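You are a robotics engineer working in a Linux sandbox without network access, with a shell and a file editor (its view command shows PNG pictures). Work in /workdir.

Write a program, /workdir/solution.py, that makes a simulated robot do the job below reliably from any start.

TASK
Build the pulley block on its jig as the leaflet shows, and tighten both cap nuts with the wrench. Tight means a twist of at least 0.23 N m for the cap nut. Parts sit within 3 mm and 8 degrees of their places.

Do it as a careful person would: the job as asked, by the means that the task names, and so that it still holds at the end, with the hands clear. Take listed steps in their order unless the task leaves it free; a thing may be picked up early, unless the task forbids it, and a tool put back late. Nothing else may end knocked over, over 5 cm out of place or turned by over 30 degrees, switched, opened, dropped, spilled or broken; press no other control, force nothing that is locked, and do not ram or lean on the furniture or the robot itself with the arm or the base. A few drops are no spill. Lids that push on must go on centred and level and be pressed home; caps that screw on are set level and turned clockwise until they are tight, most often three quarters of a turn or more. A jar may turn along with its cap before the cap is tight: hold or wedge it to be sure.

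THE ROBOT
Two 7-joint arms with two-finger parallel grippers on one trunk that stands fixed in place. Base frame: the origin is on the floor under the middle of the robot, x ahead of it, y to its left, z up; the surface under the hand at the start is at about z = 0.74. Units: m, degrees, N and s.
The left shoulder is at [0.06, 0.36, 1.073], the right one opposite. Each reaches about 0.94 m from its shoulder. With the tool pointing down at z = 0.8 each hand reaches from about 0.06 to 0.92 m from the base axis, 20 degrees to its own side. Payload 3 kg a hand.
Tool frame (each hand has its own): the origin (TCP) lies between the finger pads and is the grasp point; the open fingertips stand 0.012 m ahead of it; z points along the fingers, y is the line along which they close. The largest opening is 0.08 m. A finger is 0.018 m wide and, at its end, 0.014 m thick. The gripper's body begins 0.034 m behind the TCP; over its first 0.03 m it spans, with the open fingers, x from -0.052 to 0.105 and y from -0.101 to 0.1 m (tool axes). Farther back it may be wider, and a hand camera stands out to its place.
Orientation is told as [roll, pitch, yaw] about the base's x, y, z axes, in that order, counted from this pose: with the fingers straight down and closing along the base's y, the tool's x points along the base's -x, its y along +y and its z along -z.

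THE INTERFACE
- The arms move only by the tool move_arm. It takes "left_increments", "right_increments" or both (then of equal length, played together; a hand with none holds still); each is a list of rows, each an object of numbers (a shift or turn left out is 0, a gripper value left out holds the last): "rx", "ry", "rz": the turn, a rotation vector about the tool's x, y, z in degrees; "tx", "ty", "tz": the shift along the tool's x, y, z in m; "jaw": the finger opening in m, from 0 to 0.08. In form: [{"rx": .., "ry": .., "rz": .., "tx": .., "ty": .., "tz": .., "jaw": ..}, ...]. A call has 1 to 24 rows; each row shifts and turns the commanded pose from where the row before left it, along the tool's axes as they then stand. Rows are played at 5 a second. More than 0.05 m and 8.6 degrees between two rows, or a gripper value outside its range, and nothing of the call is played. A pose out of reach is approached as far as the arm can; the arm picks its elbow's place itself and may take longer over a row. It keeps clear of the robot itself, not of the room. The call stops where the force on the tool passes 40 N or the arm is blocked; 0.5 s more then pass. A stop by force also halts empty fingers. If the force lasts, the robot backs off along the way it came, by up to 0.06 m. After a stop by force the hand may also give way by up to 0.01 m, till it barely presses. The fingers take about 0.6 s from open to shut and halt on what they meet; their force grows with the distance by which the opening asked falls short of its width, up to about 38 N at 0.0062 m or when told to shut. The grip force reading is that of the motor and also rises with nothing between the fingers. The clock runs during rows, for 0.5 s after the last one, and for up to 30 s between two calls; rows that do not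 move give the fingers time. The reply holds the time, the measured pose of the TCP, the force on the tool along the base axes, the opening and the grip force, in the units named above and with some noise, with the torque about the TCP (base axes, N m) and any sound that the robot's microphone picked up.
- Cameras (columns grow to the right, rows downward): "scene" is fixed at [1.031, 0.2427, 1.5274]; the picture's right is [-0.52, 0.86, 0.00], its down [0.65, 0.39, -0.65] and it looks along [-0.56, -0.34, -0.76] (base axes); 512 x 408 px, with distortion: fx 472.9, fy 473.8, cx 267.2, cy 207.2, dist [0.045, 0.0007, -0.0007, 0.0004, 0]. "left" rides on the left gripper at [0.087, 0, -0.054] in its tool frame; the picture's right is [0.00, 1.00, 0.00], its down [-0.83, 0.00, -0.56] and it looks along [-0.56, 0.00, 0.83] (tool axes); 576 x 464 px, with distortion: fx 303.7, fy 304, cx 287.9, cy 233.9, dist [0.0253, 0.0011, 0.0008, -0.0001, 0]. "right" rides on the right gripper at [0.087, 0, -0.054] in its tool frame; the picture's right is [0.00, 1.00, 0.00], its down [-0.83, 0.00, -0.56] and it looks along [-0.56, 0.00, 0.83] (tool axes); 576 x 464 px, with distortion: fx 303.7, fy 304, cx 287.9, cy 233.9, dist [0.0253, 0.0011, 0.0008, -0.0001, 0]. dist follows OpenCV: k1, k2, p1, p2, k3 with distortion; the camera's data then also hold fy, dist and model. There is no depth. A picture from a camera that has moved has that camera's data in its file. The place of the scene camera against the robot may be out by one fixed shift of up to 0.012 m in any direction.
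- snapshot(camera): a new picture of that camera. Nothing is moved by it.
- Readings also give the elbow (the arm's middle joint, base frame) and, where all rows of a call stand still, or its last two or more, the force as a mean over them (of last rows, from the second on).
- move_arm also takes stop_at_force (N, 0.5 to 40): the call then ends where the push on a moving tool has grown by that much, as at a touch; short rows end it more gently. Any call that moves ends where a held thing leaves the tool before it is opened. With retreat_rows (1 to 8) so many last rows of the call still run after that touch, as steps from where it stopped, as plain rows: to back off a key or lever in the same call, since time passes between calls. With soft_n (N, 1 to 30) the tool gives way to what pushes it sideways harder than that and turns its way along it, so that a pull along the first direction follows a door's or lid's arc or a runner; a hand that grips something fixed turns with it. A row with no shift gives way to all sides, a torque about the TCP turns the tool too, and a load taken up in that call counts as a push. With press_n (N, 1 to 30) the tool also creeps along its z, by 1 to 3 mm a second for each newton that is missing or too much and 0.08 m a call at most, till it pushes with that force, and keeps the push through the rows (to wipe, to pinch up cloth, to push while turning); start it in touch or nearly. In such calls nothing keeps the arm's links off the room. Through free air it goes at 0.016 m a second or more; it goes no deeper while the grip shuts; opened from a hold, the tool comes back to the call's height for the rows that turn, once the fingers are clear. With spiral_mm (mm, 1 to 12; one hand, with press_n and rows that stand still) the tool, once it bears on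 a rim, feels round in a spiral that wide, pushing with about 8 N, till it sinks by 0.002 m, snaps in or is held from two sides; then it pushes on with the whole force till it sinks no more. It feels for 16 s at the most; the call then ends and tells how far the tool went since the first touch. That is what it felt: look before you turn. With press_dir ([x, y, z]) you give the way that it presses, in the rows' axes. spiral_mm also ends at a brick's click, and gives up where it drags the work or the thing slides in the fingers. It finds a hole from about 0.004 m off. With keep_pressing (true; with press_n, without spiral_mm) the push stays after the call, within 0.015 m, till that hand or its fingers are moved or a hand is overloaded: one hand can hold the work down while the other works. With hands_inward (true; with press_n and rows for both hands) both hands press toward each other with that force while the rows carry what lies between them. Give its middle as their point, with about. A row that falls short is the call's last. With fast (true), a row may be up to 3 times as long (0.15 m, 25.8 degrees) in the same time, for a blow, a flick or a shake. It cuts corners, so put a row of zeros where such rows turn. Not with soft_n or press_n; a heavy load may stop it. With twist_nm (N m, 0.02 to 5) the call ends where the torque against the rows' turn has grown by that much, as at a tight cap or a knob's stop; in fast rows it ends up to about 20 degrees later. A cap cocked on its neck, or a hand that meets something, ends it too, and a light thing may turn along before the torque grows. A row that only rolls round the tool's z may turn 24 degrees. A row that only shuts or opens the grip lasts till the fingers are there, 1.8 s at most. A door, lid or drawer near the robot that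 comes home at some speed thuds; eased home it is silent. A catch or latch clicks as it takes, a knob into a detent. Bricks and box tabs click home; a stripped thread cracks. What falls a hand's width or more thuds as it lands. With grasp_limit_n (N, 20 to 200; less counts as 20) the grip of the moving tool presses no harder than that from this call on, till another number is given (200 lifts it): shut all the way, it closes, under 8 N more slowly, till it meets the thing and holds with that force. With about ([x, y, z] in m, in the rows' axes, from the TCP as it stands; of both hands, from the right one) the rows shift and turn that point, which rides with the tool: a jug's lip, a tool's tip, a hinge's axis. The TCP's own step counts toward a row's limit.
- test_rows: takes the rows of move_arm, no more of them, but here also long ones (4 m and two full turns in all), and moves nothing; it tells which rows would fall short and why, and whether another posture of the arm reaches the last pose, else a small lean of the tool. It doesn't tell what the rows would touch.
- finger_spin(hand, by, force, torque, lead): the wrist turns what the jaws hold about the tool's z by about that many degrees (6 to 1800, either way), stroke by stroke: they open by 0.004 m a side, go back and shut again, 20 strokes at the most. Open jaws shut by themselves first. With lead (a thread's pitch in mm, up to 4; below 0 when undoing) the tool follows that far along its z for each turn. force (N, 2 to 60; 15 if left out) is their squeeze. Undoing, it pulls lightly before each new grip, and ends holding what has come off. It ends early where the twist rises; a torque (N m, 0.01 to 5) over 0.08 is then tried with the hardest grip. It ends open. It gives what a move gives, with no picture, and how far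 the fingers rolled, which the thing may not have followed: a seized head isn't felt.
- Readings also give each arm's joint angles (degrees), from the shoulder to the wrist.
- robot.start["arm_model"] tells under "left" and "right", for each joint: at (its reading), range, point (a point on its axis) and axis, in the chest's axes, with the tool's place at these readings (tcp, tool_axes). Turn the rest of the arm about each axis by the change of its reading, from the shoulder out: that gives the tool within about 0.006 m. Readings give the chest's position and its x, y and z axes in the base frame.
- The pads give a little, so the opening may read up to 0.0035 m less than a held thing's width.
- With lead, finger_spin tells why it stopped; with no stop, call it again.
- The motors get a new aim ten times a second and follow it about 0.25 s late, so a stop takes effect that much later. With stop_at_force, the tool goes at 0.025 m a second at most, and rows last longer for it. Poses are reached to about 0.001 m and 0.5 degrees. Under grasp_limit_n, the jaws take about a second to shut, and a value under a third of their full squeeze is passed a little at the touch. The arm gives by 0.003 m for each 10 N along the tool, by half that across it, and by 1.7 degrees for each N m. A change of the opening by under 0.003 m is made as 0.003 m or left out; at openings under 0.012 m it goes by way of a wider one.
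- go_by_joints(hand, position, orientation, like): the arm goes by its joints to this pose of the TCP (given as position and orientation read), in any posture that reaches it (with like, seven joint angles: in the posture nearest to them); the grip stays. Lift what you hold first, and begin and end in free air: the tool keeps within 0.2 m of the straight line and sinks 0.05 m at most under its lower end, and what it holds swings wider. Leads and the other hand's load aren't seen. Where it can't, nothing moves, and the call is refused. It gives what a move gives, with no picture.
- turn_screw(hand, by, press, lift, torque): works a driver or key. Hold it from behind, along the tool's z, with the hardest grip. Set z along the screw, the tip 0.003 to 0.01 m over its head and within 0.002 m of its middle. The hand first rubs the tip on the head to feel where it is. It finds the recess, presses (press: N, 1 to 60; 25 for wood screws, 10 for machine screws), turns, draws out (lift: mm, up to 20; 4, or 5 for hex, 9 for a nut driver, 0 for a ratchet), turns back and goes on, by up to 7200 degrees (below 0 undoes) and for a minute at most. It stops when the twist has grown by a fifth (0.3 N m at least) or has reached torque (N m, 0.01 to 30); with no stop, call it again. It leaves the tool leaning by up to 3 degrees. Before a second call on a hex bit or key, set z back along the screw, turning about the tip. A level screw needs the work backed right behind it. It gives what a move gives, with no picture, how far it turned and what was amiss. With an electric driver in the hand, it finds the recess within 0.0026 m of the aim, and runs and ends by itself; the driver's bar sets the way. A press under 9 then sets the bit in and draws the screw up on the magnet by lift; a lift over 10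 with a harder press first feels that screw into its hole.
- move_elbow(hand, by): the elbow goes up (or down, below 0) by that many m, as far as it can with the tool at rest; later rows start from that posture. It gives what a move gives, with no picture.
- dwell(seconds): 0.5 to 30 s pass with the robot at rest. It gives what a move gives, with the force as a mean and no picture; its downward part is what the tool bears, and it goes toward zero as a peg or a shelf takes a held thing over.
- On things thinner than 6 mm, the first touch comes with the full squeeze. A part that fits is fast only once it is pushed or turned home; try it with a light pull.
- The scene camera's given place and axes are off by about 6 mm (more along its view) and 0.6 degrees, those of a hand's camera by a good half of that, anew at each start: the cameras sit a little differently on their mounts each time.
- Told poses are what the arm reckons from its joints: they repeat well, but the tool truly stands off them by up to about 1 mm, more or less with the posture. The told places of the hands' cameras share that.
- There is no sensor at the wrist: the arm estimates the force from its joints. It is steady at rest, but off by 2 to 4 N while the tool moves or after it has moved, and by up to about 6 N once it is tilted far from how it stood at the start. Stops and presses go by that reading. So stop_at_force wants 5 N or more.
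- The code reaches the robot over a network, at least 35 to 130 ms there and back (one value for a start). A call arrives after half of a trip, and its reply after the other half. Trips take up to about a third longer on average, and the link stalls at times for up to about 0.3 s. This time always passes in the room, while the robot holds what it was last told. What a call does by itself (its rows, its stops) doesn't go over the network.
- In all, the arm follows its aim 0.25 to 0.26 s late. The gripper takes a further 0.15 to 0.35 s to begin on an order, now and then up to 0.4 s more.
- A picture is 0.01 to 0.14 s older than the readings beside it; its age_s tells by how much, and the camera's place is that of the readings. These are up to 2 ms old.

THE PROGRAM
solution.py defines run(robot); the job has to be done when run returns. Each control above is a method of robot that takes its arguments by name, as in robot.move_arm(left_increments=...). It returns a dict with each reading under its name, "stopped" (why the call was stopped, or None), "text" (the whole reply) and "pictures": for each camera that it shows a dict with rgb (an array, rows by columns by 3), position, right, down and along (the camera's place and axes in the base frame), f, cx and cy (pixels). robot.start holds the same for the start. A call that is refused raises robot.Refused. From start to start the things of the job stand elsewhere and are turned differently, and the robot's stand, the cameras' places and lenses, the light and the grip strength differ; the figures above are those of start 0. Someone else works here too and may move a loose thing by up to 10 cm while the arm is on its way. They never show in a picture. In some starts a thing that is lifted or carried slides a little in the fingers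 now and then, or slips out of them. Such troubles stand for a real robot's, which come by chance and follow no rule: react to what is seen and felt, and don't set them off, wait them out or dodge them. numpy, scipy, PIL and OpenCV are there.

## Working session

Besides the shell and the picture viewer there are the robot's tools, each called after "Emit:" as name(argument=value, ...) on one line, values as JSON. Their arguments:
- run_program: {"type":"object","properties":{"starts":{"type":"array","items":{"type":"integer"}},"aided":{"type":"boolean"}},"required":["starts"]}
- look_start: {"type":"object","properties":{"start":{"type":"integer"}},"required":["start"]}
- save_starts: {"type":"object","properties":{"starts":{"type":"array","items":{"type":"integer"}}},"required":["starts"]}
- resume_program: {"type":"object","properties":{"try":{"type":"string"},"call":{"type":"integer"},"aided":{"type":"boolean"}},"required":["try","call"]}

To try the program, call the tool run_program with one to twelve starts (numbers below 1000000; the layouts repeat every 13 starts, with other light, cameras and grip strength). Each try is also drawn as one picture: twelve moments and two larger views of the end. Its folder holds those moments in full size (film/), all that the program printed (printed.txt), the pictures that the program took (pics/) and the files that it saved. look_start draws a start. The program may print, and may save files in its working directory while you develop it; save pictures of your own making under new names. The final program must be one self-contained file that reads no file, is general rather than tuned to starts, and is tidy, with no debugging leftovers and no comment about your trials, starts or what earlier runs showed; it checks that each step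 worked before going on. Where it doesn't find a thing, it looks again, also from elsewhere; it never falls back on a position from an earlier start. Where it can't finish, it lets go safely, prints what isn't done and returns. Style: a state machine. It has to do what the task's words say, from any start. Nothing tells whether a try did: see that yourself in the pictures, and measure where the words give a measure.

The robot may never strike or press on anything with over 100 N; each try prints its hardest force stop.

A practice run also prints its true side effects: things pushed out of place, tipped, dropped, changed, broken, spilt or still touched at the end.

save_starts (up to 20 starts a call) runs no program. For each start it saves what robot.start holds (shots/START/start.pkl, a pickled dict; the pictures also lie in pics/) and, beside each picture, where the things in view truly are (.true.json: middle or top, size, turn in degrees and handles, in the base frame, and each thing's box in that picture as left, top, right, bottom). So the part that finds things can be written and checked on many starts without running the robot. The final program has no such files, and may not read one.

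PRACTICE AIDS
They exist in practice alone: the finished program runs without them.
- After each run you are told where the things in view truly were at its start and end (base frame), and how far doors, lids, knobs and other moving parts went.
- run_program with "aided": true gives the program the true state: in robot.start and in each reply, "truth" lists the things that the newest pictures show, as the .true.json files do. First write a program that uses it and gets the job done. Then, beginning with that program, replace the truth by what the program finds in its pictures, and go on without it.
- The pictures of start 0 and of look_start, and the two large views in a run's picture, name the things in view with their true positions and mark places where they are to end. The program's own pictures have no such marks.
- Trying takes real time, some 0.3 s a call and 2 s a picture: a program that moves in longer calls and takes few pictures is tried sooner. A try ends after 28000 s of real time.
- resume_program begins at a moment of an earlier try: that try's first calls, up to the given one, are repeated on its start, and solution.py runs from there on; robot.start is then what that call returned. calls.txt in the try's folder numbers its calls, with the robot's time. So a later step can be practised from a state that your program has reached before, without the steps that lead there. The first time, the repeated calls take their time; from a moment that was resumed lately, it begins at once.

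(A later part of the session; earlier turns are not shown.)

View /workdir/runs/044_start2005/film.png

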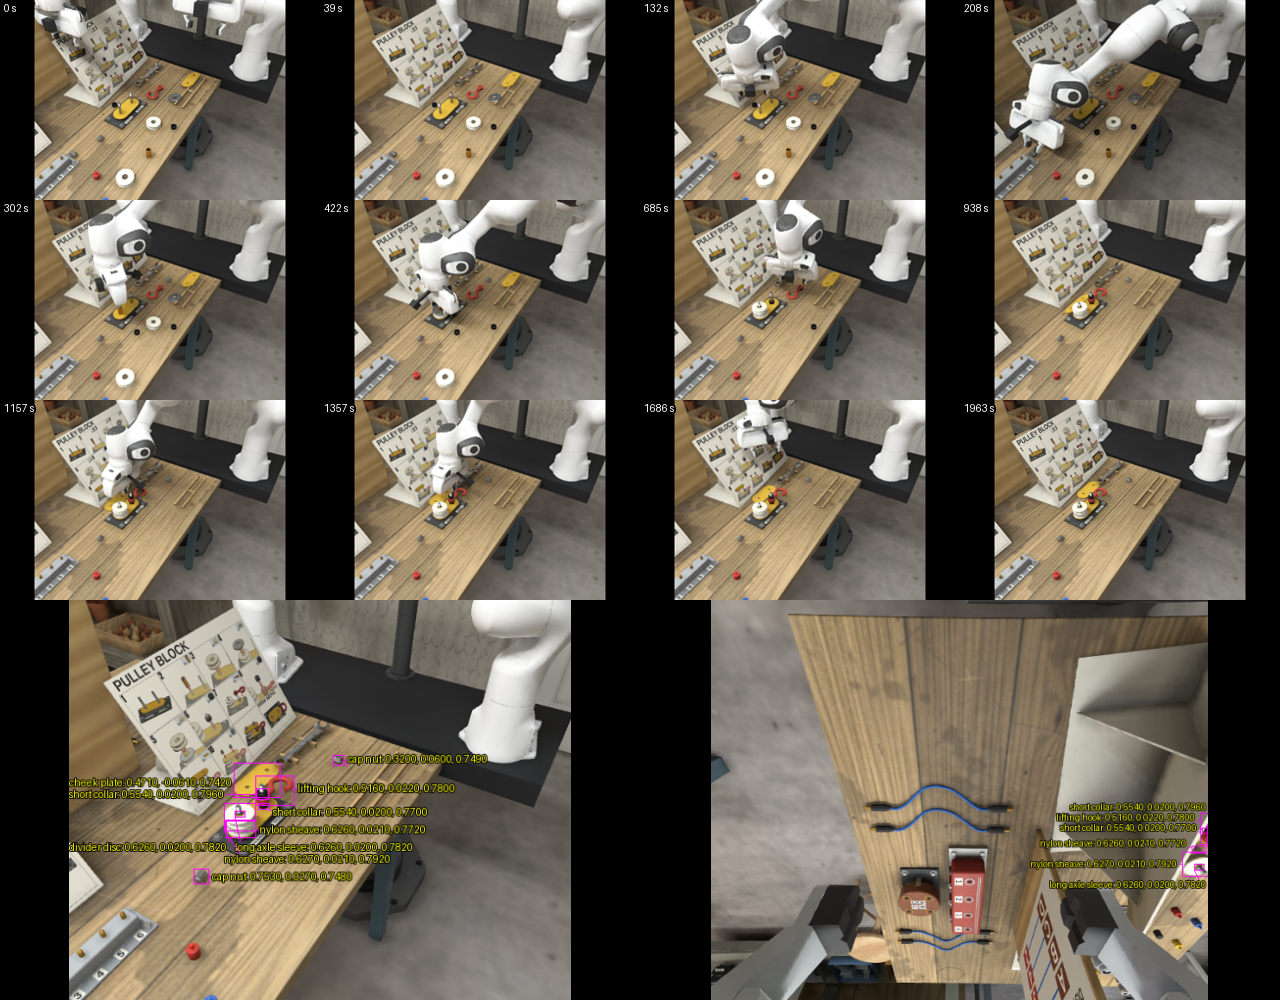

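```bash
cd /workdir && cat src/f_bench.py src/g_plan.py
```

```text
# ---------------------------------------------------------------------------
# What stands where
# ---------------------------------------------------------------------------

class Relief:
    """The heights of everything on the table, for keeping the hands clear of it."""

    def __init__(self, ground, bodies):
        ground = ground.repeat(round(MOSAIC_CELL / MM), 0).repeat(round(MOSAIC_CELL / MM), 1)
        heights = np.zeros_like(ground)
        solids = [apply(pose, corners) for shape, pose in bodies for corners in shape.corners]
        for points in sorted(solids, key=lambda points: points[:, 2].max()):
            outline = cv2.convexHull(np.rint((points[:, :2] - AREA[0]) / MM).astype(np.int32))
            cv2.fillConvexPoly(heights, outline, float(points[:, 2].max() - TABLE))
        heights = np.maximum(heights, ground)
        self.tight, self.roomy = (
            TABLE + cv2.dilate(heights + (heights > 0) * np.float32(over), round_kernel(across))
            for over, across in ((1 * MM, 3), (6 * MM, 15)))

    def is_free(self):
        """A map, in the cells of a mosaic, of where nothing stands."""
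        return self.tight[::2, ::2] < TABLE + MM

    def under(self, points, roomy=False):
        """How far each point lies under the top of what stands there."""
        return value_at(self.roomy if roomy else self.tight, points, MM) - points[..., 2]

    def lift(self, tools, points, roomy=False):
        """How far each pose has to be raised so that all these points of the hand are clear."""
        return np.concatenate([
            self.under(apply(some, np.float32(points)), roomy).max(1)
            for some in np.array_split(np.float32(tools), len(tools) // 200 + 1)]).astype(float)


class Bench:
    """What is known of the table: the jig, the parts, and the heights of all else."""

    def __init__(self, jig, leaflet):
        self.jig, self.leaflet = jig, leaflet
        self.ground = np.maximum(leaflet_heights(leaflet, 50 * MM), board_heights(jig))
        self.fixed = np.full_like(self.ground, np.inf)      # the heights that every survey showed
        self.top = self.rails = self.bare = np.zeros(self.ground.shape, bool)
        self.loose, self.mounted = [], []

    def move_jig(self, jig):
        for part in self.mounted:
            part.pose = jig @ inverse(self.jig) @ part.pose
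        self.jig = jig

    def remove(self, part):
        self.loose = [other for other in self.loose if other is not part]
        self.mounted = [other for other in self.mounted if other is not part]

    def with_mounted(self, parts):
        """The bench as it will be once these parts are on the jig."""
        later = copy.copy(self)
        later.mounted = self.mounted + parts
        return later

    def assembly(self, without=None):
        return [(JIG, self.jig), (BOLTS, self.jig),
                *(part.body for part in self.mounted if part is not without)]

    def bodies(self, without=None):
        return self.assembly(without) + [part.body for part in self.loose if part is not without]

    def relief(self, without=None):
        return Relief(self.ground, self.bodies(without))

    def update(self, views, kinds, allowed):
        """Maps the table anew from these views, looking for one more part of each kind listed."""
        mosaic = Mosaic(views, self.bodies())
        leaflet = find_leaflet(mosaic, self.jig)
        self.leaflet = self.leaflet if leaflet is None else leaflet
        self.top = find_table(mosaic, self.jig)
        in_front = in_frame(self.leaflet, mosaic.GRID)[1] < 0
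        self.loose += find_parts(mosaic, kinds, self.top & in_front & allowed)
        slope = leaflet_heights(self.leaflet, 2 * MM, mosaic)
        unseen = sum(weight for _, weight in mosaic.layout(0.0)) == 0
        strange = strange_heights(
            mosaic, self.top & (leaflet_heights(self.leaflet, 6 * MM, mosaic) == 0),
            unseen & (in_frame(self.jig, mosaic.GRID)[1] > 0.1) & (slope == 0))
        self.ground = np.max([slope, strange, board_heights(self.jig)], axis=0)
        self.fixed = np.minimum(self.fixed, self.ground)
        self.rails = mosaic.map("light wood", RAIL_HEIGHT)
        self.top &= ~unseen
        hiding_rails = Relief(0 * slope, [part.body for part in self.loose if part.kind.rises])
        self.bare = self.top & (cv2.blur(self.rails, (3, 3)) < 0.3) & hiding_rails.is_free()

    def update_around(self, part, views):
        """Corrects the heights around a part from views of it."""
        distance = np.linalg.norm(Mosaic.GRID - part.middle[:2], axis=-1)
        allowed = self.top & (in_frame(self.leaflet, Mosaic.GRID)[1] < -6 * MM)
        heights = strange_heights(Mosaic(views, self.bodies()), allowed & (distance < 0.1))
        heights = np.where(self.ground > 0, np.minimum(self.ground, heights), heights)
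        self.ground = np.where(allowed & (distance < 0.06), heights, self.ground)

    def find_fallen(self, views, part, scatter):
        """A part that lies anyhow, about so far from where it was known to be. Or None."""
        known = self.bodies(without=part)
        return find_fallen(views, part.kind, part.middle, scatter, known, Relief(self.fixed, known))

    def find_again(self, views, part):
        """A part as close views show it, near where it was known to be. Or None."""
        near = np.linalg.norm(Mosaic.GRID - part.middle[:2], axis=-1) < 0.045
        mosaic = Mosaic(views, self.bodies(without=part))
        resting = next(iter(sightings(mosaic, part.kind, near, 1, part.kind.share)), None)
        askew = self.find_fallen(views, part, 5 * MM) if part.fallen else None
        if resting and askew and np.linalg.norm(resting.middle - askew.middle) < 3 * MM:
            return resting
        return askew or resting

    def room(self, without=None):
        """A map of how far the bare wood extends around each spot."""
        free = self.bare & self.relief(without).is_free()
        return cv2.distanceTransform(np.uint8(free), cv2.DIST_L2, 5) * MOSAIC_CELL

    def free_poses(self, kind, arms):
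        """Some of the poses in which a part can lie on bare wood, mostly on handy spots."""
        room = self.room()
        spots = Mosaic.GRID[::10, ::10][room[::10, ::10] > 0.025]
        stretch = np.max([arm.chain.stretch(spots) for arm in arms], axis=0)
        costs = (np.linalg.norm(spots - self.jig[:2, 3], axis=1) + 2 * np.maximum(stretch - 0.72, 0)
                 - 5 * np.minimum(value_at(room, spots), 0.06))
        lying = np.concatenate([turn(z=yaw) @ kind.centred_rests for yaw in ALL_ROUND])
        outlines = apply(lying, kind.shape.hull[::5])[..., :2]
        fits = np.ravel([value_at(room, outlines + spot).min(1) > 0.016 for spot in spots])
        poses = np.array([shift(*spot, TABLE) @ lying for spot in spots]).reshape(-1, 4, 4)
        order = np.argsort(costs.repeat(len(lying)) + CHANCE.uniform(0, 0.3, len(poses)))
        return poses[order[fits[order] > 0][:500]]


# ---------------------------------------------------------------------------
# Planning: where to look from, how to take a part, and how to set it down
# ---------------------------------------------------------------------------

PITCHES = np.arange(-45, 46, 7.5)
ROLLS = 0, -6, 6, -11, 11, -15, 15, -18, 18, -22, 22
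NEW_GRIP = 6            # the cost of laying a part down to take it anew


@dataclass(eq=False)
class Target:
    """Where a part is to go."""
    poses: np.ndarray           # any of these will do
    leeway: float               # how far above its pose the part may be let go
    firm: bool = False          # whether it takes a firm grip
    swing: float = 0            # how far the part is to be swung there, clockwise, if there is room
    load: np.ndarray = None     # the points of the part that have to stay clear of things


@dataclass(eq=False)
class Pick:
    arm: Arm
    tool: np.ndarray
    grip: Grip
    firm: bool
    cost: float


@dataclass(eq=False)
class Placing:
    pose: np.ndarray
    lift: float     # how far above that pose the part has to be let go
    swing: float    # how far it can be swung there
    cost: float


def awkwardness(arm, tools, relief, headroom=0.0):
    """How hard the arm finds each pose: inf if it is out of reach or a link would hit something."""
    cost, angles = arm.chain.solve(tools)
    if headroom:
        cost = np.maximum(cost, arm.chain.solve(shift(z=headroom) @ tools)[0])
    hand = apply(tools, np.array([[0, 0, 0], [0, 0, -0.2]]))[..., None, :2]
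    other_arm = np.array([arm.home[:2, 3], arm.chain.points[0, :2]]) * [1, -1]
    crowded = np.linalg.norm(hand - other_arm, axis=-1).min((1, 2)) < 0.29
    overlaps = arm.chain.overlaps(angles, relief)
    cost[crowded | (overlaps[:2].min(0) > 0)] = np.inf
    return cost + np.clip(overlaps.max(0) / 0.02, 0, 3)


def viewpoint(arm, target, distance, relief, yaw, pitch):
    """The pose from which an arm best sees a point, and its cost.

    The wishes are a distance, a yaw from the arm's bearing, and a pitch that steepens the view.
    """
    options = np.array(list(itertools.product(range(-75, 181, 15), range(-30, 31, 15), (1, 1.3, 1.7))))
    bearing = arm.chain.bearing(shift(*target)[None])[0]
    tools = np.array([turn(z=bearing + arm.chain.mirror * a) @ DOWN @ turn(y=b) for a, b, _ in options])
    aims = apply(CAMERA_MOUNT, np.outer(options[:, 2] * distance, turn(x=5)[:3, 2]))
    tools[:, :3, 3] = target - np.einsum("nij,nj->ni", tools[:, :3, :3], aims)
    cost = awkwardness(arm, tools, relief) + abs(options - [yaw, pitch, 1]) @ [1 / 40, 1 / 20, 4]
    cost[relief.lift(tools, hand_points(WIDE_OPEN), roomy=True) > -12 * MM] = np.inf
    return tools[np.argmin(cost)], cost.min()


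def camera_gap(arm, kind, hold):
    """How near a held part comes to the hand's camera, which shows nothing that is too near."""
    return np.linalg.norm(kind.shape.hull - (hold @ arm.mount)[:3, 3], axis=1).min()


def loose_grips(part):
    """Grips from all sides for a small part, which then turns as the fingers shut on it."""
    for yaw in ALL_ROUND if part.kind.reach < SMALL else ():
        frame = inverse(part.pose) @ shift(*part.middle) @ turn(z=yaw)
        width = np.ptp(apply(inverse(frame), part.kind.shape.hull)[:, 1])
        yield Grip(frame, width, 3.5, False, give=width - 8 * MM)


def picks(arms, part, bench, firm):
    """The ways in which the arms can take a part, the best first."""
    relief, others = bench.relief(), bench.relief(without=part)
    found = []
    for grip in (*part.kind.grips, *loose_grips(part)):
        frame = part.pose @ grip.frame
        slant = abs(90 - tilt_of(frame @ turn(x=90)))
        if slant > 20 or (firm and not grip.firm):
            continue
        leans = np.array(list(itertools.product(ROLLS[:1] if firm or part.kind.period == 0 else ROLLS,
                                                PITCHES)))
        upright = shift(*frame[:3, 3]) @ turn(z=heading(frame[:, 1]) - 90) @ DOWN
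        tools = np.array([upright @ turn(x=roll) @ turn(y=pitch) @ shift(z=-BITE)
                          for roll, pitch in leans])
        points = hand_points(grip.opening)
        lifts = relief.lift(tools, points)
        tools[:, 2, 3] += np.clip(lifts + 1.5 * MM, 0, np.maximum(lifts, grip.slack))
        tips = apply(tools, hand_points(grip.opening, grip.width)[len(HAND_BULK):])
        on_rails = value_at(bench.rails, tips) * (tips[..., 2] < TABLE + RAIL_HEIGHT + MM)
        costs = (grip.cost + slant / 5 + abs(leans) @ [1 / 7, 1 / 20] + 0.05 * on_rails.sum(1)
                 + (others.lift(tools, points, roomy=True) > 2 * MM)
                 + 2 * np.maximum(lifts - grip.slack, 0) / MM)
        found += [(tool, grip, grip.firm and roll == 0, cost) for tool, (roll, _), cost, lift
                  in zip(tools, leans, costs, lifts) if lift < 6 * MM]
    if not found:
        return []
    tools = np.array([entry[0] for entry in found])
    ways = [Pick(arm, tool, grip, is_firm, cost + extra) for arm in arms
            for (tool, grip, is_firm, cost), extra in zip(found, awkwardness(arm, tools, relief, 0.08))
            if np.isfinite(extra) and camera_gap(arm, part.kind, inverse(part.pose) @ tool) > 0.032]
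    return sorted(ways, key=lambda way: way.cost)


def placings(arm, hold, grip, target, relief):
    """The ways to set a held part down, the best first. `hold` is the tool's pose in its frame."""
    leans = 180 - tilt_of(target.poses @ hold)
    poses, leans = target.poses[leans < 62], leans[leans < 62]
    if not len(poses):
        return []
    points = hand_points(grip.width, grip.opening)
    if target.load is not None:
        points = np.vstack([points, apply(inverse(hold), target.load)])
    swings = np.arange(0, target.swing + 1, 6)
    tools = np.concatenate([poses @ turn(z=-swing) @ hold for swing in swings])
    lifts = np.maximum(relief.lift(tools, points), 0)
    tools[:, 2, 3] += lifts
    costs = (awkwardness(arm, tools, relief, 0.07) + (relief.lift(tools, HAND_BULK, roomy=True) > 0)
             + np.where(lifts <= target.leeway, lifts / 0.02, np.inf)).reshape(len(swings), -1)
    free = np.isfinite(costs).cumprod(0)
    costs = leans / 20 + np.where(free, costs, 8).mean(0)
    return [Placing(poses[k], lifts[k], swings[free[:, k].sum() - 1], costs[k])
            for k in np.argsort(costs) if free[:3, k].all()]


def direct_pick(ways, part, targets, relief):
    """Of these ways to take a part, the best after which it can go straight to its first target.

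    Its cost then includes setting the part down, there and at its later targets. Or None.
    """
    best = None
    for way in ways:
        if best and way.cost >= best.cost:
            break
        hold, cost = inverse(part.pose) @ way.tool, way.cost
        for target, at_most in zip(targets, (np.inf, NEW_GRIP, NEW_GRIP)):
            if np.isfinite(cost):
                ends = (way.firm or not target.firm) and placings(way.arm, hold, way.grip, target, relief)
                cost += min(ends[0].cost, at_most) if ends else at_most
        if cost < (best.cost if best else np.inf):
            best = replace(way, cost=cost)
    return best


def stopover(ends, arms, part, targets, bench):
    """Of these ways to lay a part down, the pose from which a new grip best takes it on."""
    relief = bench.relief(without=part)
    best, least = ends[0].pose, np.inf
    for count, end in enumerate(sorted(ends, key=lambda end: end.cost + CHANCE.uniform(0, 4))):
        moved = Part(part.kind, end.pose)
        way = direct_pick(picks(arms, moved, bench, targets[0].firm), moved, targets, relief)
        if way and end.cost + way.cost < least:
            best, least = end.pose, end.cost + way.cost
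        if least < 1.5 * len(targets) + count / 6 or count > 60:
            break
    return best


def ways_out(part, bench):
    """Level shifts that lead a part out into the open, each with its cost, the best first."""
    others, room = bench.relief(without=part), bench.room(without=part)
    hull = apply(part.pose, part.kind.shape.hull)
    ways = []
    for yaw, far in itertools.product(ALL_ROUND, (0.04, 0.06, 0.08, 0.1)):
        way = far * turn(z=yaw)[:3, 0]
        path = hull + np.linspace(0, way, 20)[:, None]
        caught = np.mean(others.under(path) > 2 * MM, axis=1)
        if value_at(bench.top, part.middle + way + 0.04 * unit(way)):
            cramped = np.mean(ramp(value_at(room, path[-1]), 0.035, 0))
            ways.append((way, 60 * np.maximum(np.diff(caught), 0).sum() + 6 * cramped
                         + 18 * value_at(bench.rails, path).mean() + 30 * abs(far - 0.06)))
    return sorted(ways, key=lambda entry: entry[1] + CHANCE.uniform(0, 1))


def best_drag(arms, part, bench):
    """How to draw a part along under the shut fingers: the arm, its tool's pose and the shift."""
    others, points = bench.relief(without=part), hand_points(0.0)
    spots = apply(part.pose, part.kind.shape.filling(16))
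    stances = np.array([turn(z=yaw) @ DOWN @ turn(y=pitch) @ shift(9 * MM * np.sign(pitch), 0, -12 * MM)
                        for yaw in ALL_ROUND for pitch in PITCHES[::2]])
    tools = np.concatenate([shift(*spot) @ stances for spot in spots])
    levers = (spots - part.middle).repeat(len(stances), 0)
    best, least = None, np.inf
    for way, cost in ways_out(part, bench)[:6]:
        end = way - (part.middle[2] - TABLE - 5 * MM) * UP
        lifts = np.max([others.lift(shift(*end * share) @ tools, HAND_BULK, roomy=True)
                        for share in np.linspace(0, 1, 6)] + [others.lift(tools, points)], axis=0)
        costs = (cost + (np.linalg.norm(levers, axis=1) - levers @ unit(way) / 2) / 0.015
                 + (180 - tilt_of(tools)) / 20 + np.maximum(lifts, 0) / MM)
        some = np.argsort(costs)[:min(np.sum(lifts < 4 * MM), 150)]
        for arm in arms if len(some) else ():
            total = costs[some] + sum(awkwardness(arm, shift(*by) @ tools[some], others, 0.05)
                                      for by in (0 * way, way)) / 2
            if total.min() < least:
                best, least = (arm, tools[some[total.argmin()]], way), total.min()
    return best
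```

```bash
cd /workdir && cat src/d_finding.py
```

```text
# ---------------------------------------------------------------------------
# Finding things on the table
# ---------------------------------------------------------------------------

AREA = np.array([[0.1, -0.7], [1.25, 0.6]])     # the corners of the region that is mapped
MOSAIC_CELL = 2 * MM
SMALL = 25 * MM         # a small part extends less than this from its middle


def round_kernel(across):
    return cv2.getStructuringElement(cv2.MORPH_ELLIPSE, (across, across))


def value_at(grid, points, cell=MOSAIC_CELL):
    """What a map holds under these points."""
    cells = ((points[..., :2] - AREA[0].astype(np.float32)) / cell + 0.5).astype(np.int32)
    return grid[np.clip(cells[..., 1], 0, grid.shape[0] - 1),
                np.clip(cells[..., 0], 0, grid.shape[1] - 1)]


def in_frame(frame, grid):
    """The x and y of a level grid's cells in another frame."""
    x, y = np.moveaxis((grid - frame[:2, 3]) @ frame[:2, :2], -1, 0)
    return x, y


class Mosaic:
    """Several views laid over each other, as a map of the table."""

    GRID = np.float32(np.dstack(np.meshgrid(*(np.arange(*ends, MOSAIC_CELL) for ends in AREA.T))))

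    def __init__(self, views, screens=()):
        self.views, self.screens, self.layouts = views, [], {}
        self.clear = [np.float32(~view.silhouette(view.fingers())) for view in views]
        self.cover(screens)

    def cover(self, bodies):
        """Leaves out what these bodies hide."""
        self.screens += bodies
        for view, clear in zip(self.views, self.clear):
            clear[view.silhouette(bodies)] = 0

    def layout(self, level):
        """For each view, where it shows the cells at this level, and how much it counts."""
        if level not in self.layouts:
            points = np.dstack([self.GRID, np.full_like(self.GRID[..., 0], TABLE + level)])
            self.layouts[level] = []
            for view in self.views:
                seen = apply(inverse(view.camera).astype(np.float32), points)
                pixels = view.pixels(seen).astype(np.float32)
                self.layouts[level].append((pixels, view.inside(pixels) / np.sum(seen ** 2, -1) ** 2))
        return self.layouts[level]

    def map(self, colour, level, unseen=0.0):
        total, weights = 1e-3 * unseen, 1e-3
        for view, clear, (pixels, weight) in zip(self.views, self.clear, self.layout(level)):
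            weight = weight * sample(clear, pixels)
            total, weights = total + weight * sample(view.colours[colour], pixels), weights + weight
        return total / weights

    def bare(self, places, level):
        """For places at a level: whether any view sees past them to the wood."""
        points = np.concatenate([places, np.full_like(places[..., :1], TABLE + level)], -1)
        past = False
        for view, clear in zip(self.views, self.clear):
            pixels = view.project(points)
            wood = cv2.erode(view.colours["wood"] * clear, np.ones((3, 3)))
            past = past | (view.inside(pixels) & (sample(wood, pixels) > 0.7))
        return past

    def matches(self, shape, rest, colour, level, yaws, allowed=1.0, least=0.3, most=6, alone=False):
        """The likeliest poses (and their scores) of a shape of one colour that rests so.

        The shape has to stand out from what is around it; if it is alone, that is wood.
        """
        inner = self.map(colour, level)
        maps = inner, 1 - self.map("wood", level, unseen=1.0) if alone else inner
        stencils = footprint(shape, rest)
        half = len(stencils[0]) // 2
        best, best_yaw = np.zeros((2, *inner.shape))
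        for yaw in yaws:
            turning = cv2.getRotationMatrix2D((half, half), -float(yaw), 1)
            inside, around = (cv2.filter2D(layer, -1, cv2.warpAffine(stencil, turning, stencil.shape))
                              for layer, stencil in zip(maps, stencils))
            score = (inside - around) * allowed
            best_yaw[score > best] = yaw
            best = np.maximum(best, score)
        found = []
        while len(found) < most and best.max() > least:
            cell = np.unravel_index(best.argmax(), best.shape)
            pose = shift(*self.GRID[cell], TABLE) @ turn(z=best_yaw[cell]) @ rest
            found.append((pose, float(best[cell])))
            cv2.circle(best, (int(cell[1]), int(cell[0])), max(int(half * 0.8), 7), 0, -1)
        return found

    def views_of(self, shape, pose, count=3):
        """The nearest views that show most of a shape."""
        points = apply(pose, shape.hull[::len(shape.hull) // 40 + 1])
        merits = []
        for view, clear in zip(self.views, self.clear):
            pixels = view.project(points)
            shown = np.mean(view.inside(pixels) * sample(clear, pixels))
            merits.append(shown ** 3 / np.linalg.norm(view.camera[:3, 3] - points.mean(0)))
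        order = np.argsort(merits)[::-1][:count]
        return [self.views[k] for k in order if merits[k] >= 0.4 * merits[order[0]]]


def footprint(shape, rest):
    """Two stencils: what a resting shape covers, and a band around that."""
    points = apply(rest, shape.hull)
    half = int(np.linalg.norm(points[:, :2], axis=1).max() / MOSAIC_CELL) + 6
    x, y = np.meshgrid(*[np.arange(-half, half + 1) * MOSAIC_CELL] * 2)
    gaps = np.min([shape.distance(apply(inverse(rest), np.dstack([x, y, np.full_like(x, z)])))
                   for z in np.linspace(points[:, 2].min(), points[:, 2].max(), 9)[1:-1]], axis=0)
    return [np.float32(mask / mask.sum()) for mask in (gaps < 0, (gaps > 3 * MM) & (gaps < 9 * MM))]


def level_search(reach, angle):
    return [reach, reach, 0, 0, 0, angle]


def about_middle(shape, pose, yaw):
    """The pose turned about the vertical through the shape's middle."""
    middle = apply(pose, np.mean(shape.bounds, axis=0))
    return shift(*middle) @ turn(z=yaw) @ shift(*-middle) @ pose


def labels_in_front(views, jig):
    """The jig's pose, or the one half a turn from it: whichever puts the labels where they show."""
    spots = np.array([[side * x, y, 8.5] for side in (-1, 1) for x in range(16, 57, 4)
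                      for y in (-41, -38, -35)]) * MM

    def whiteness(pose):
        return sum(sample(view.colours["pale"] * view.smooth[..., 2] ** 2,
                          view.project(apply(pose, spots))).mean() for view in views)

    return max((jig, jig @ turn(z=180)), key=whiteness)


def find_jig(views):
    """The jig's pose, roughly: a yellow plate with a base, labels and studs. Or None."""
    found = []
    for view in views:
        for seed, _ in Mosaic([view]).matches(PLATE, EYE, "yellow", 24 * MM, range(0, 180, 8),
                                              least=0.2, most=3):
            pose, share = locate([view], JIG, seed, level_search(9 * MM, 8), level_search(3 * MM, 3))
            found.append((labels_in_front([view], pose), share))
    pose, share = max(found, key=lambda entry: entry[1], default=(None, 0))
    return pose if share > 0.58 else None


def find_leaflet(mosaic, jig):
    """The pose of the leaflet, a pale sheet whose foot runs behind the jig. Or None."""
    x, y = in_frame(jig, mosaic.GRID)
    behind = (np.hypot(x, y) < 0.27) & (y > 0.03)
    yaws = heading(jig[:, 0]) + np.arange(-40, 41, 2)
    for seed, _ in mosaic.matches(LEAFLET_FOOT, EYE, "grey", 6 * MM, yaws, behind, 0.15, most=1):
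        return locate(mosaic.views, LEAFLET, seed, [0, 8 * MM, 0, 0, 0, 1.5], level_search(4 * MM, 1),
                      seed[:3, :3], mosaic.screens)[0]
    return None


def calibrate(views, jig):
    """Finds how the camera sits on the hand, and the jig, from views of the jig and the fingers.

    Returns the mount, the jig's pose and the share of the edges that were found.
    """
    marks = [finger_marks(view.opening) for view in views]
    shifts = steps_as_poses(grid_of([7 * MM, 7 * MM, 15 * MM, 0, 0, 0], [0.8 * MM] * 2 + [MM] * 4))
    scores = 0
    for view, mark in zip(views, marks):
        view.camera = view.tool @ CAMERA_MOUNT
        scores = scores + scan(view, mark, view.camera @ shifts @ inverse(CAMERA_MOUNT))
    mount = CAMERA_MOUNT @ inverse(shifts[np.argmax(scores)])
    for view in views:
        view.camera = view.tool @ mount
    jig = locate(views[:2], JIG, jig, level_search(40 * MM, 4), level_search(3 * MM, 3))[0]
    jig = labels_in_front(views, jig)

    def arrange(values):
        cameras = [view.tool @ nudged(mount, values[:6]) for view in views]
        return ([(view, camera, JIG, nudged(jig, values[6:12]), view.fingers())
                 for view, camera in zip(views, cameras)]
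                + [(view, camera, mark, view.tool @ shift(*values[12:]), ())
                   for view, camera, mark in zip(views, cameras, marks)])

    values, share = fit(arrange, [2 * MM] * 3 + [0.5] * 3 + level_search(2 * MM, 2) + [0.5 * MM] * 3)
    return nudged(mount, values[:6]), nudged(jig, values[6:12]), share


def find_table(mosaic, jig):
    """A mask of the table top: it ends where the wood ends, in front of the jig and to its sides."""
    x, y = in_frame(jig, mosaic.GRID)
    wood = mosaic.map("wood", 0.0, unseen=-1.0)

    def up_to_edge(along, band):
        counted = band & (wood > -0.01) & (along > 0)
        bins = np.rint(along[counted] / (4 * MM)).astype(int)
        shares = np.r_[np.bincount(bins, wood[counted]) / (np.bincount(bins) + 1e-6), np.zeros(45)]
        ahead = np.lib.stride_tricks.sliding_window_view(shares[30:], 14).max(1)
        return along < (28 + np.argmax(ahead < 0.55)) * 4 * MM

    front = up_to_edge(-y, abs(x) < 0.3)
    return front & up_to_edge(x, front & (y < 0.05)) & up_to_edge(-x, front & (y < 0.05))


def refine(views, kind, pose, screens, reach, angle):
    """Fits a part that rests near this pose. Returns its pose and the share of its edges found."""
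    turns = 0 if kind.period == 0 and tilt_of(pose) < 45 else 1
    pose, share = locate(views, kind.shape, pose, level_search(reach, angle * turns),
                         [3 * MM, 3 * MM, *kind.play, 4 * turns],
                         turn(z=heading(pose[:, 0]))[:3, :3], screens)
    return shift(z=max(TABLE - apply(pose, kind.shape.hull)[:, 2].min(), 0)) @ pose, share


def colouring(views, kind, pose, screens):
    """How much of a part's outline its colour fills, and how much wood is around it, at best."""
    shares = [(0.0, 0.0)]
    for view in views:
        free = ~view.silhouette([*screens, *view.fingers()])
        inner, near, far = (view.silhouette([(kind.shape, pose)], grow) for grow in (0, 3, 7))
        if (inner & free).any() and (far & ~near & free).any():
            shares.append((view.colours[kind.colour][inner & free].mean(),
                           view.colours["wood"][far & ~near & free].mean()))
    return np.max(shares, axis=0)


def best_fit(views, kind, pose, screens, reach):
    """Like refine(), for a part of which only the outline is known so far."""
    yaws = range(0, 360, 30) if kind is nut else (0, 180) if kind is wrench else (0,)
    starts = [shift(z=rise) @ about_middle(kind.shape, pose, yaw)
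              for yaw in yaws for rise in (0, *kind.rises)]
    angle = 15 if kind.reach < SMALL else 5
    return max((refine(views, kind, start, screens, reach, angle) for start in starts),
               key=lambda entry: entry[1])


def sightings(mosaic, kind, allowed, count, least):
    """The parts of a kind that the mosaic shows, the clearest first.

    At least this share of the edges has to show, and more where there isn't wood all around.
    """
    found = []
    for rest in kind.centred_rests:
        yaws = np.arange(0, 360 if kind.period == 360 else 180,
                         min(np.degrees(6 * MM / kind.reach), 30)) if kind.shows_yaw(rest) else [0]
        for seed, score in mosaic.matches(kind.shape, rest, kind.colour, kind.level, yaws, allowed, 0.22,
                                          count + (3 if kind.reach < SMALL else 1), alone=True):
            views = mosaic.views_of(kind.shape, seed)
            pose, share = best_fit(views, kind, seed, mosaic.screens, 9 * MM)
            fill, wood = colouring(views, kind, pose, mosaic.screens)
            part = Part(kind, pose)
            if share > least + max(0.95 - wood, 0) / 2 and fill > 0.3 and value_at(allowed, part.middle):
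                found.append((1.5 * share + score / 2 + wood, part))
    return [part for _, part in sorted(found, key=lambda entry: -entry[0])]


def find_parts(mosaic, kinds, allowed):
    """Looks for one part for each of these kinds, and covers in the mosaic those it finds."""
    parts = []
    for kind in filter(kinds.count, KINDS):
        if kind.reach < SMALL:
            bulky = np.uint8(mosaic.map("wood", 8 * MM, unseen=1.0) < 0.5)
            allowed = allowed & (cv2.dilate(cv2.erode(bulky, np.ones((17, 17))), np.ones((21, 21))) == 0)
        chosen = []
        for part in sightings(mosaic, kind, allowed, kinds.count(kind), kind.far_share):
            if all(np.linalg.norm(part.middle - other.middle) > 0.018 for other in parts + chosen):
                chosen.append(part)
        chosen = chosen[:kinds.count(kind)]
        mosaic.cover([part.body for part in chosen])
        parts += chosen
    return parts


def strange_heights(mosaic, allowed, unknown=False):
    """A map of the heights of what the mosaic shows and has not covered.

    What the views cannot see over, and ground that is unknown, is taken to slope up like a leaflet.
    """
    strange = allowed & (mosaic.map("wood", 0.0, unseen=1.0) < 0.4) & ~mosaic.bare(mosaic.GRID, 0.0)
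    strange = cv2.morphologyEx(np.uint8(strange), cv2.MORPH_OPEN, round_kernel(5)) > 0
    heights = np.zeros(strange.shape, np.float32)
    for level in np.arange(6, 61, 6) * MM:
        heights[strange] = level
        strange[strange] = ~mosaic.bare(mosaic.GRID[strange], level)
    inward = cv2.distanceTransform(np.uint8(strange | unknown), cv2.DIST_L2, 5) * MOSAIC_CELL
    return np.maximum(cv2.dilate(heights, round_kernel(3)),
                      np.minimum(LEAFLET_SLOPE * inward, LEAFLET_TOP))


def leaflet_heights(leaflet, margin, mosaic=None):
    """A map of the leaflet's slope. It goes on to both sides, except where the table is bare."""
    x, y = in_frame(leaflet, Mosaic.GRID)
    heights = (y > -margin) * np.minimum(6 * MM + LEAFLET_SLOPE * (y + margin), LEAFLET_TOP)
    if mosaic is not None:
        columns = np.arange(-0.7, 0.7, MOSAIC_CELL)
        strip = np.dstack(np.meshgrid(columns, np.arange(0, 0.05, MOSAIC_CELL)))
        bare = mosaic.bare(strip @ leaflet[:2, :2].T + leaflet[:2, 3], 0.0).mean(0) > 0.8
        heights *= np.interp(x, columns, ~ndimage.binary_erosion(bare, iterations=2)) > 0
    return heights.astype(np.float32)


def board_heights(jig):
    """A map of the room to leave for the board at the back of the bench, which the leaflet hides."""
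    x, y = in_frame(jig, Mosaic.GRID)
    return np.float32((y > 0.31) & (x < 0.08)) * BOARD_TOP


def find_in_hand(view, kind, hold, screens=()):
    """The tool's pose in the frame of the part it holds, and the share of edges found.

    One picture hardly tells how far off a small part is, so it counts as unmoved unless it shows
    in another place.
    """
    shape, expected, axes = kind.shape, view.tool @ inverse(hold), view.tool[:3, :3]
    search, spread = (([0] * 6, [0.1 * MM, 0.3 * MM, 0.3 * MM, 0.5, 0.5, 1]) if kind.reach < SMALL
                      else ([0, MM, 0, 0, 0, 1.5], [1.5 * MM, 0.3 * MM, MM, 1.5, 1.5, 1]))
    pose, share = locate([view], shape, expected, search, spread, axes, screens, liking=0.05)
    slipped, better = locate([view], shape, expected, [12 * MM, 0, 12 * MM, 0, 18, 0],
                             [2 * MM, 0.3 * MM, 2 * MM, 3, 3, 3], axes, screens, liking=0.05)
    moved = view.project(apply(slipped, shape.hull)) - view.project(apply(pose, shape.hull))
    fills = [colouring([view], kind, guess, ())[0] for guess in (pose, slipped)]
    if better > share + 0.06 and np.linalg.norm(moved, axis=1).mean() > 2.5 and fills[1] > fills[0] - 0.1:
        pose, share = slipped, better
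    return inverse(pose) @ view.tool, share


def find_pivoted(view, kind, hold, screens):
    """Like find_in_hand(), for the wrench on a nut: there it can only pivot between the pads."""
    expected = view.tool @ inverse(hold)
    pads = apply(expected, [apply(hold, BITE * UP)[0], 0, 0])
    pose, share = locate([view], kind.shape, expected, [0, 0, 0, 0, 10, 2],
                         [0.5 * MM, 0.3 * MM, 0.1 * MM, 1, 2, 1], view.tool[:3, :3], screens, 0.05, pads)
    return inverse(pose) @ view.tool, share


def find_on_stud(views, kind, seat, screens):
    """A part that sits on its stud at or above its seat: its pose, and the share of edges found."""
    half = max(TABLE + STUD_TOP - seat[2, 3], 0) / 2
    turns = {0: 0, 60: 30, 180: 0, 360: 12}[kind.period]
    return locate(views, kind.shape, shift(z=half) @ seat, [0, 0, half + 2 * MM, 0, 0, turns],
                  [0.7 * MM, 0.7 * MM, 2 * MM, 1.5, 1.5, 3 * bool(kind.period)], screens=screens)


def find_through_ring(view, pose, wrench_pose):
    """The pose of a nut that sits on its stud at any yaw, from a look through the wrench's ring."""
    return locate([view], NUT, pose, [MM, MM, 0, 0, 0, 30], [MM, MM, 0.2 * MM, 0, 0, 3],
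                  screens=[(WRENCH, wrench_pose)], liking=0.1)[0]


# ---------------------------------------------------------------------------
# Finding a part that has fallen, and may lie anyhow
# ---------------------------------------------------------------------------

# The rounds of the search: blur (pixels), poses that are kept, variants of each, their scatter (mm)
ROUNDS = ((5, 3000, 8, 6), (5, 1500, 12, 5), (4, 700, 20, 4), (3, 300, 30, 3), (3, 150, 50, 3),
          (2, 80, 60, 2), (2, 40, 100, 1.5), (1, 20, 100, 1), (1, 1, 1, 0))


def new_edges(view, known):
    """For each pixel the doubled direction of its edge, except where a known body has an edge."""
    xx, xy, yy = np.moveaxis(view.contrast, -1, 0)
    field = np.dstack([yy - xx, -2 * xy])
    field /= np.linalg.norm(field, axis=-1, keepdims=True) + (4 * view.grain) ** 2
    field[view.silhouette(view.fingers())] = 0
    for body in known:
        _, pixels, normals = visible_edges(view, *body, [other for other in known if other is not body])
        along = normals[:, ::-1] * [3, -3]
        strokes = np.rint(np.stack([pixels - along, pixels + along], 1)).astype(np.int32)
        cv2.polylines(field, strokes, False, (0, 0), 3)
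    return field


class Likeness:
    """Tells for many poses at once how much the views look as if a part lay there."""

    SIDES = unit(CHANCE.normal(size=(300, 3)))

    def __init__(self, views, kind, known, relief):
        self.views, self.kind, self.relief = views, kind, relief
        self.fields = [new_edges(view, known) for view in views]
        self.outlines = np.float32([self.outline(kind.centre + 0.2 * side) for side in self.SIDES])
        self.inner = np.float32(kind.shape.filling(24))

    def outline(self, eye, count=48):
        """Edge points that show from there, and for each a second one along its edge."""
        points, ways = self.kind.shape.edges(eye)
        shown = np.flatnonzero(~hidden(points, eye, [(self.kind.shape, EYE)]))
        shown = shown[np.arange(count) * len(shown) // count]
        return points[shown], points[shown] + ways[shown] * MM

    def rate(self, poses, blur):
        edges = colour = 0
        for view, field in zip(self.views, self.fields):
            seen = np.float32(inverse(view.camera) @ poses)
            inner = apply(seen, self.inner)
            sides = np.argmin(np.einsum("nji,nj->ni", seen[:, :3, :3], inner.mean(1)) @ self.SIDES.T, 1)
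            first, second = (view.pixels(apply(seen, self.outlines[sides, k])) for k in (0, 1))
            x, y = np.moveaxis(unit(second - first), -1, 0)
            a, b = np.moveaxis(sample(cv2.GaussianBlur(field, (0, 0), blur), first), -1, 0)
            edges += np.mean((a * (x * x - y * y) + 2 * b * x * y) * view.inside(first), 1)
            pixels = view.pixels(inner)
            colour += np.mean(sample(view.colours[self.kind.colour], pixels) * view.inside(pixels), 1)
        depths = self.relief.under(apply(np.float32(poses), self.inner))
        lies_on_top = np.mean(ramp(depths, 4 * MM, MM), 1) * ramp(depths.max(1), -14 * MM, -6 * MM)
        return edges * colour * lies_on_top / len(self.views) ** 2


def find_fallen(views, kind, place, scatter, known, relief):
    """A part that lies anyhow on top of the relief, about so far from a place. Or None."""
    count = 60000
    moves, yaws = np.zeros((2, count, 6))
    moves[:, :2] = CHANCE.normal(place[:2], scatter, (count, 2))
    moves[:, 3:5] = CHANCE.normal(0, CHANCE.choice([0, 10, 30], (count, 1)), (count, 2))
    yaws[:, 5] = CHANCE.uniform(0, 360, count)
    poses = steps_as_poses(moves) @ steps_as_poses(yaws) @ CHANCE.choice(kind.centred_rests, count)
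    poses[:, 2, 3] += relief.lift(poses, CHANCE.choice(kind.shape.hull, 60))
    likeness, middle = Likeness(views, kind, known, relief), shift(*kind.centre)
    for blur, kept, variants, stray in ROUNDS:
        scores = np.concatenate([likeness.rate(some, blur)
                                 for some in np.array_split(poses, len(poses) // 5000 + 1)])
        best = np.arange(0, len(poses), len(poses) // count) + scores.reshape(count, -1).argmax(1)
        poses, count = poses[best[np.argsort(-scores[best])[:kept]]].repeat(variants, 0), kept
        sizes = np.outer(np.arange(len(poses)) % variants / variants * stray * MM,
                         np.repeat([1, np.degrees(1 / kind.reach)], 3))
        poses = poses @ middle @ steps_as_poses(CHANCE.normal(0, sizes)) @ inverse(middle)
    pose, share = locate(views, kind.shape, poses[0], [0] * 6, [2 * MM] * 3 + [5] * 3, screens=known)
    return Part(kind, pose, fallen=True) if share > 0.44 and scores.max() > 0.18 else None
```

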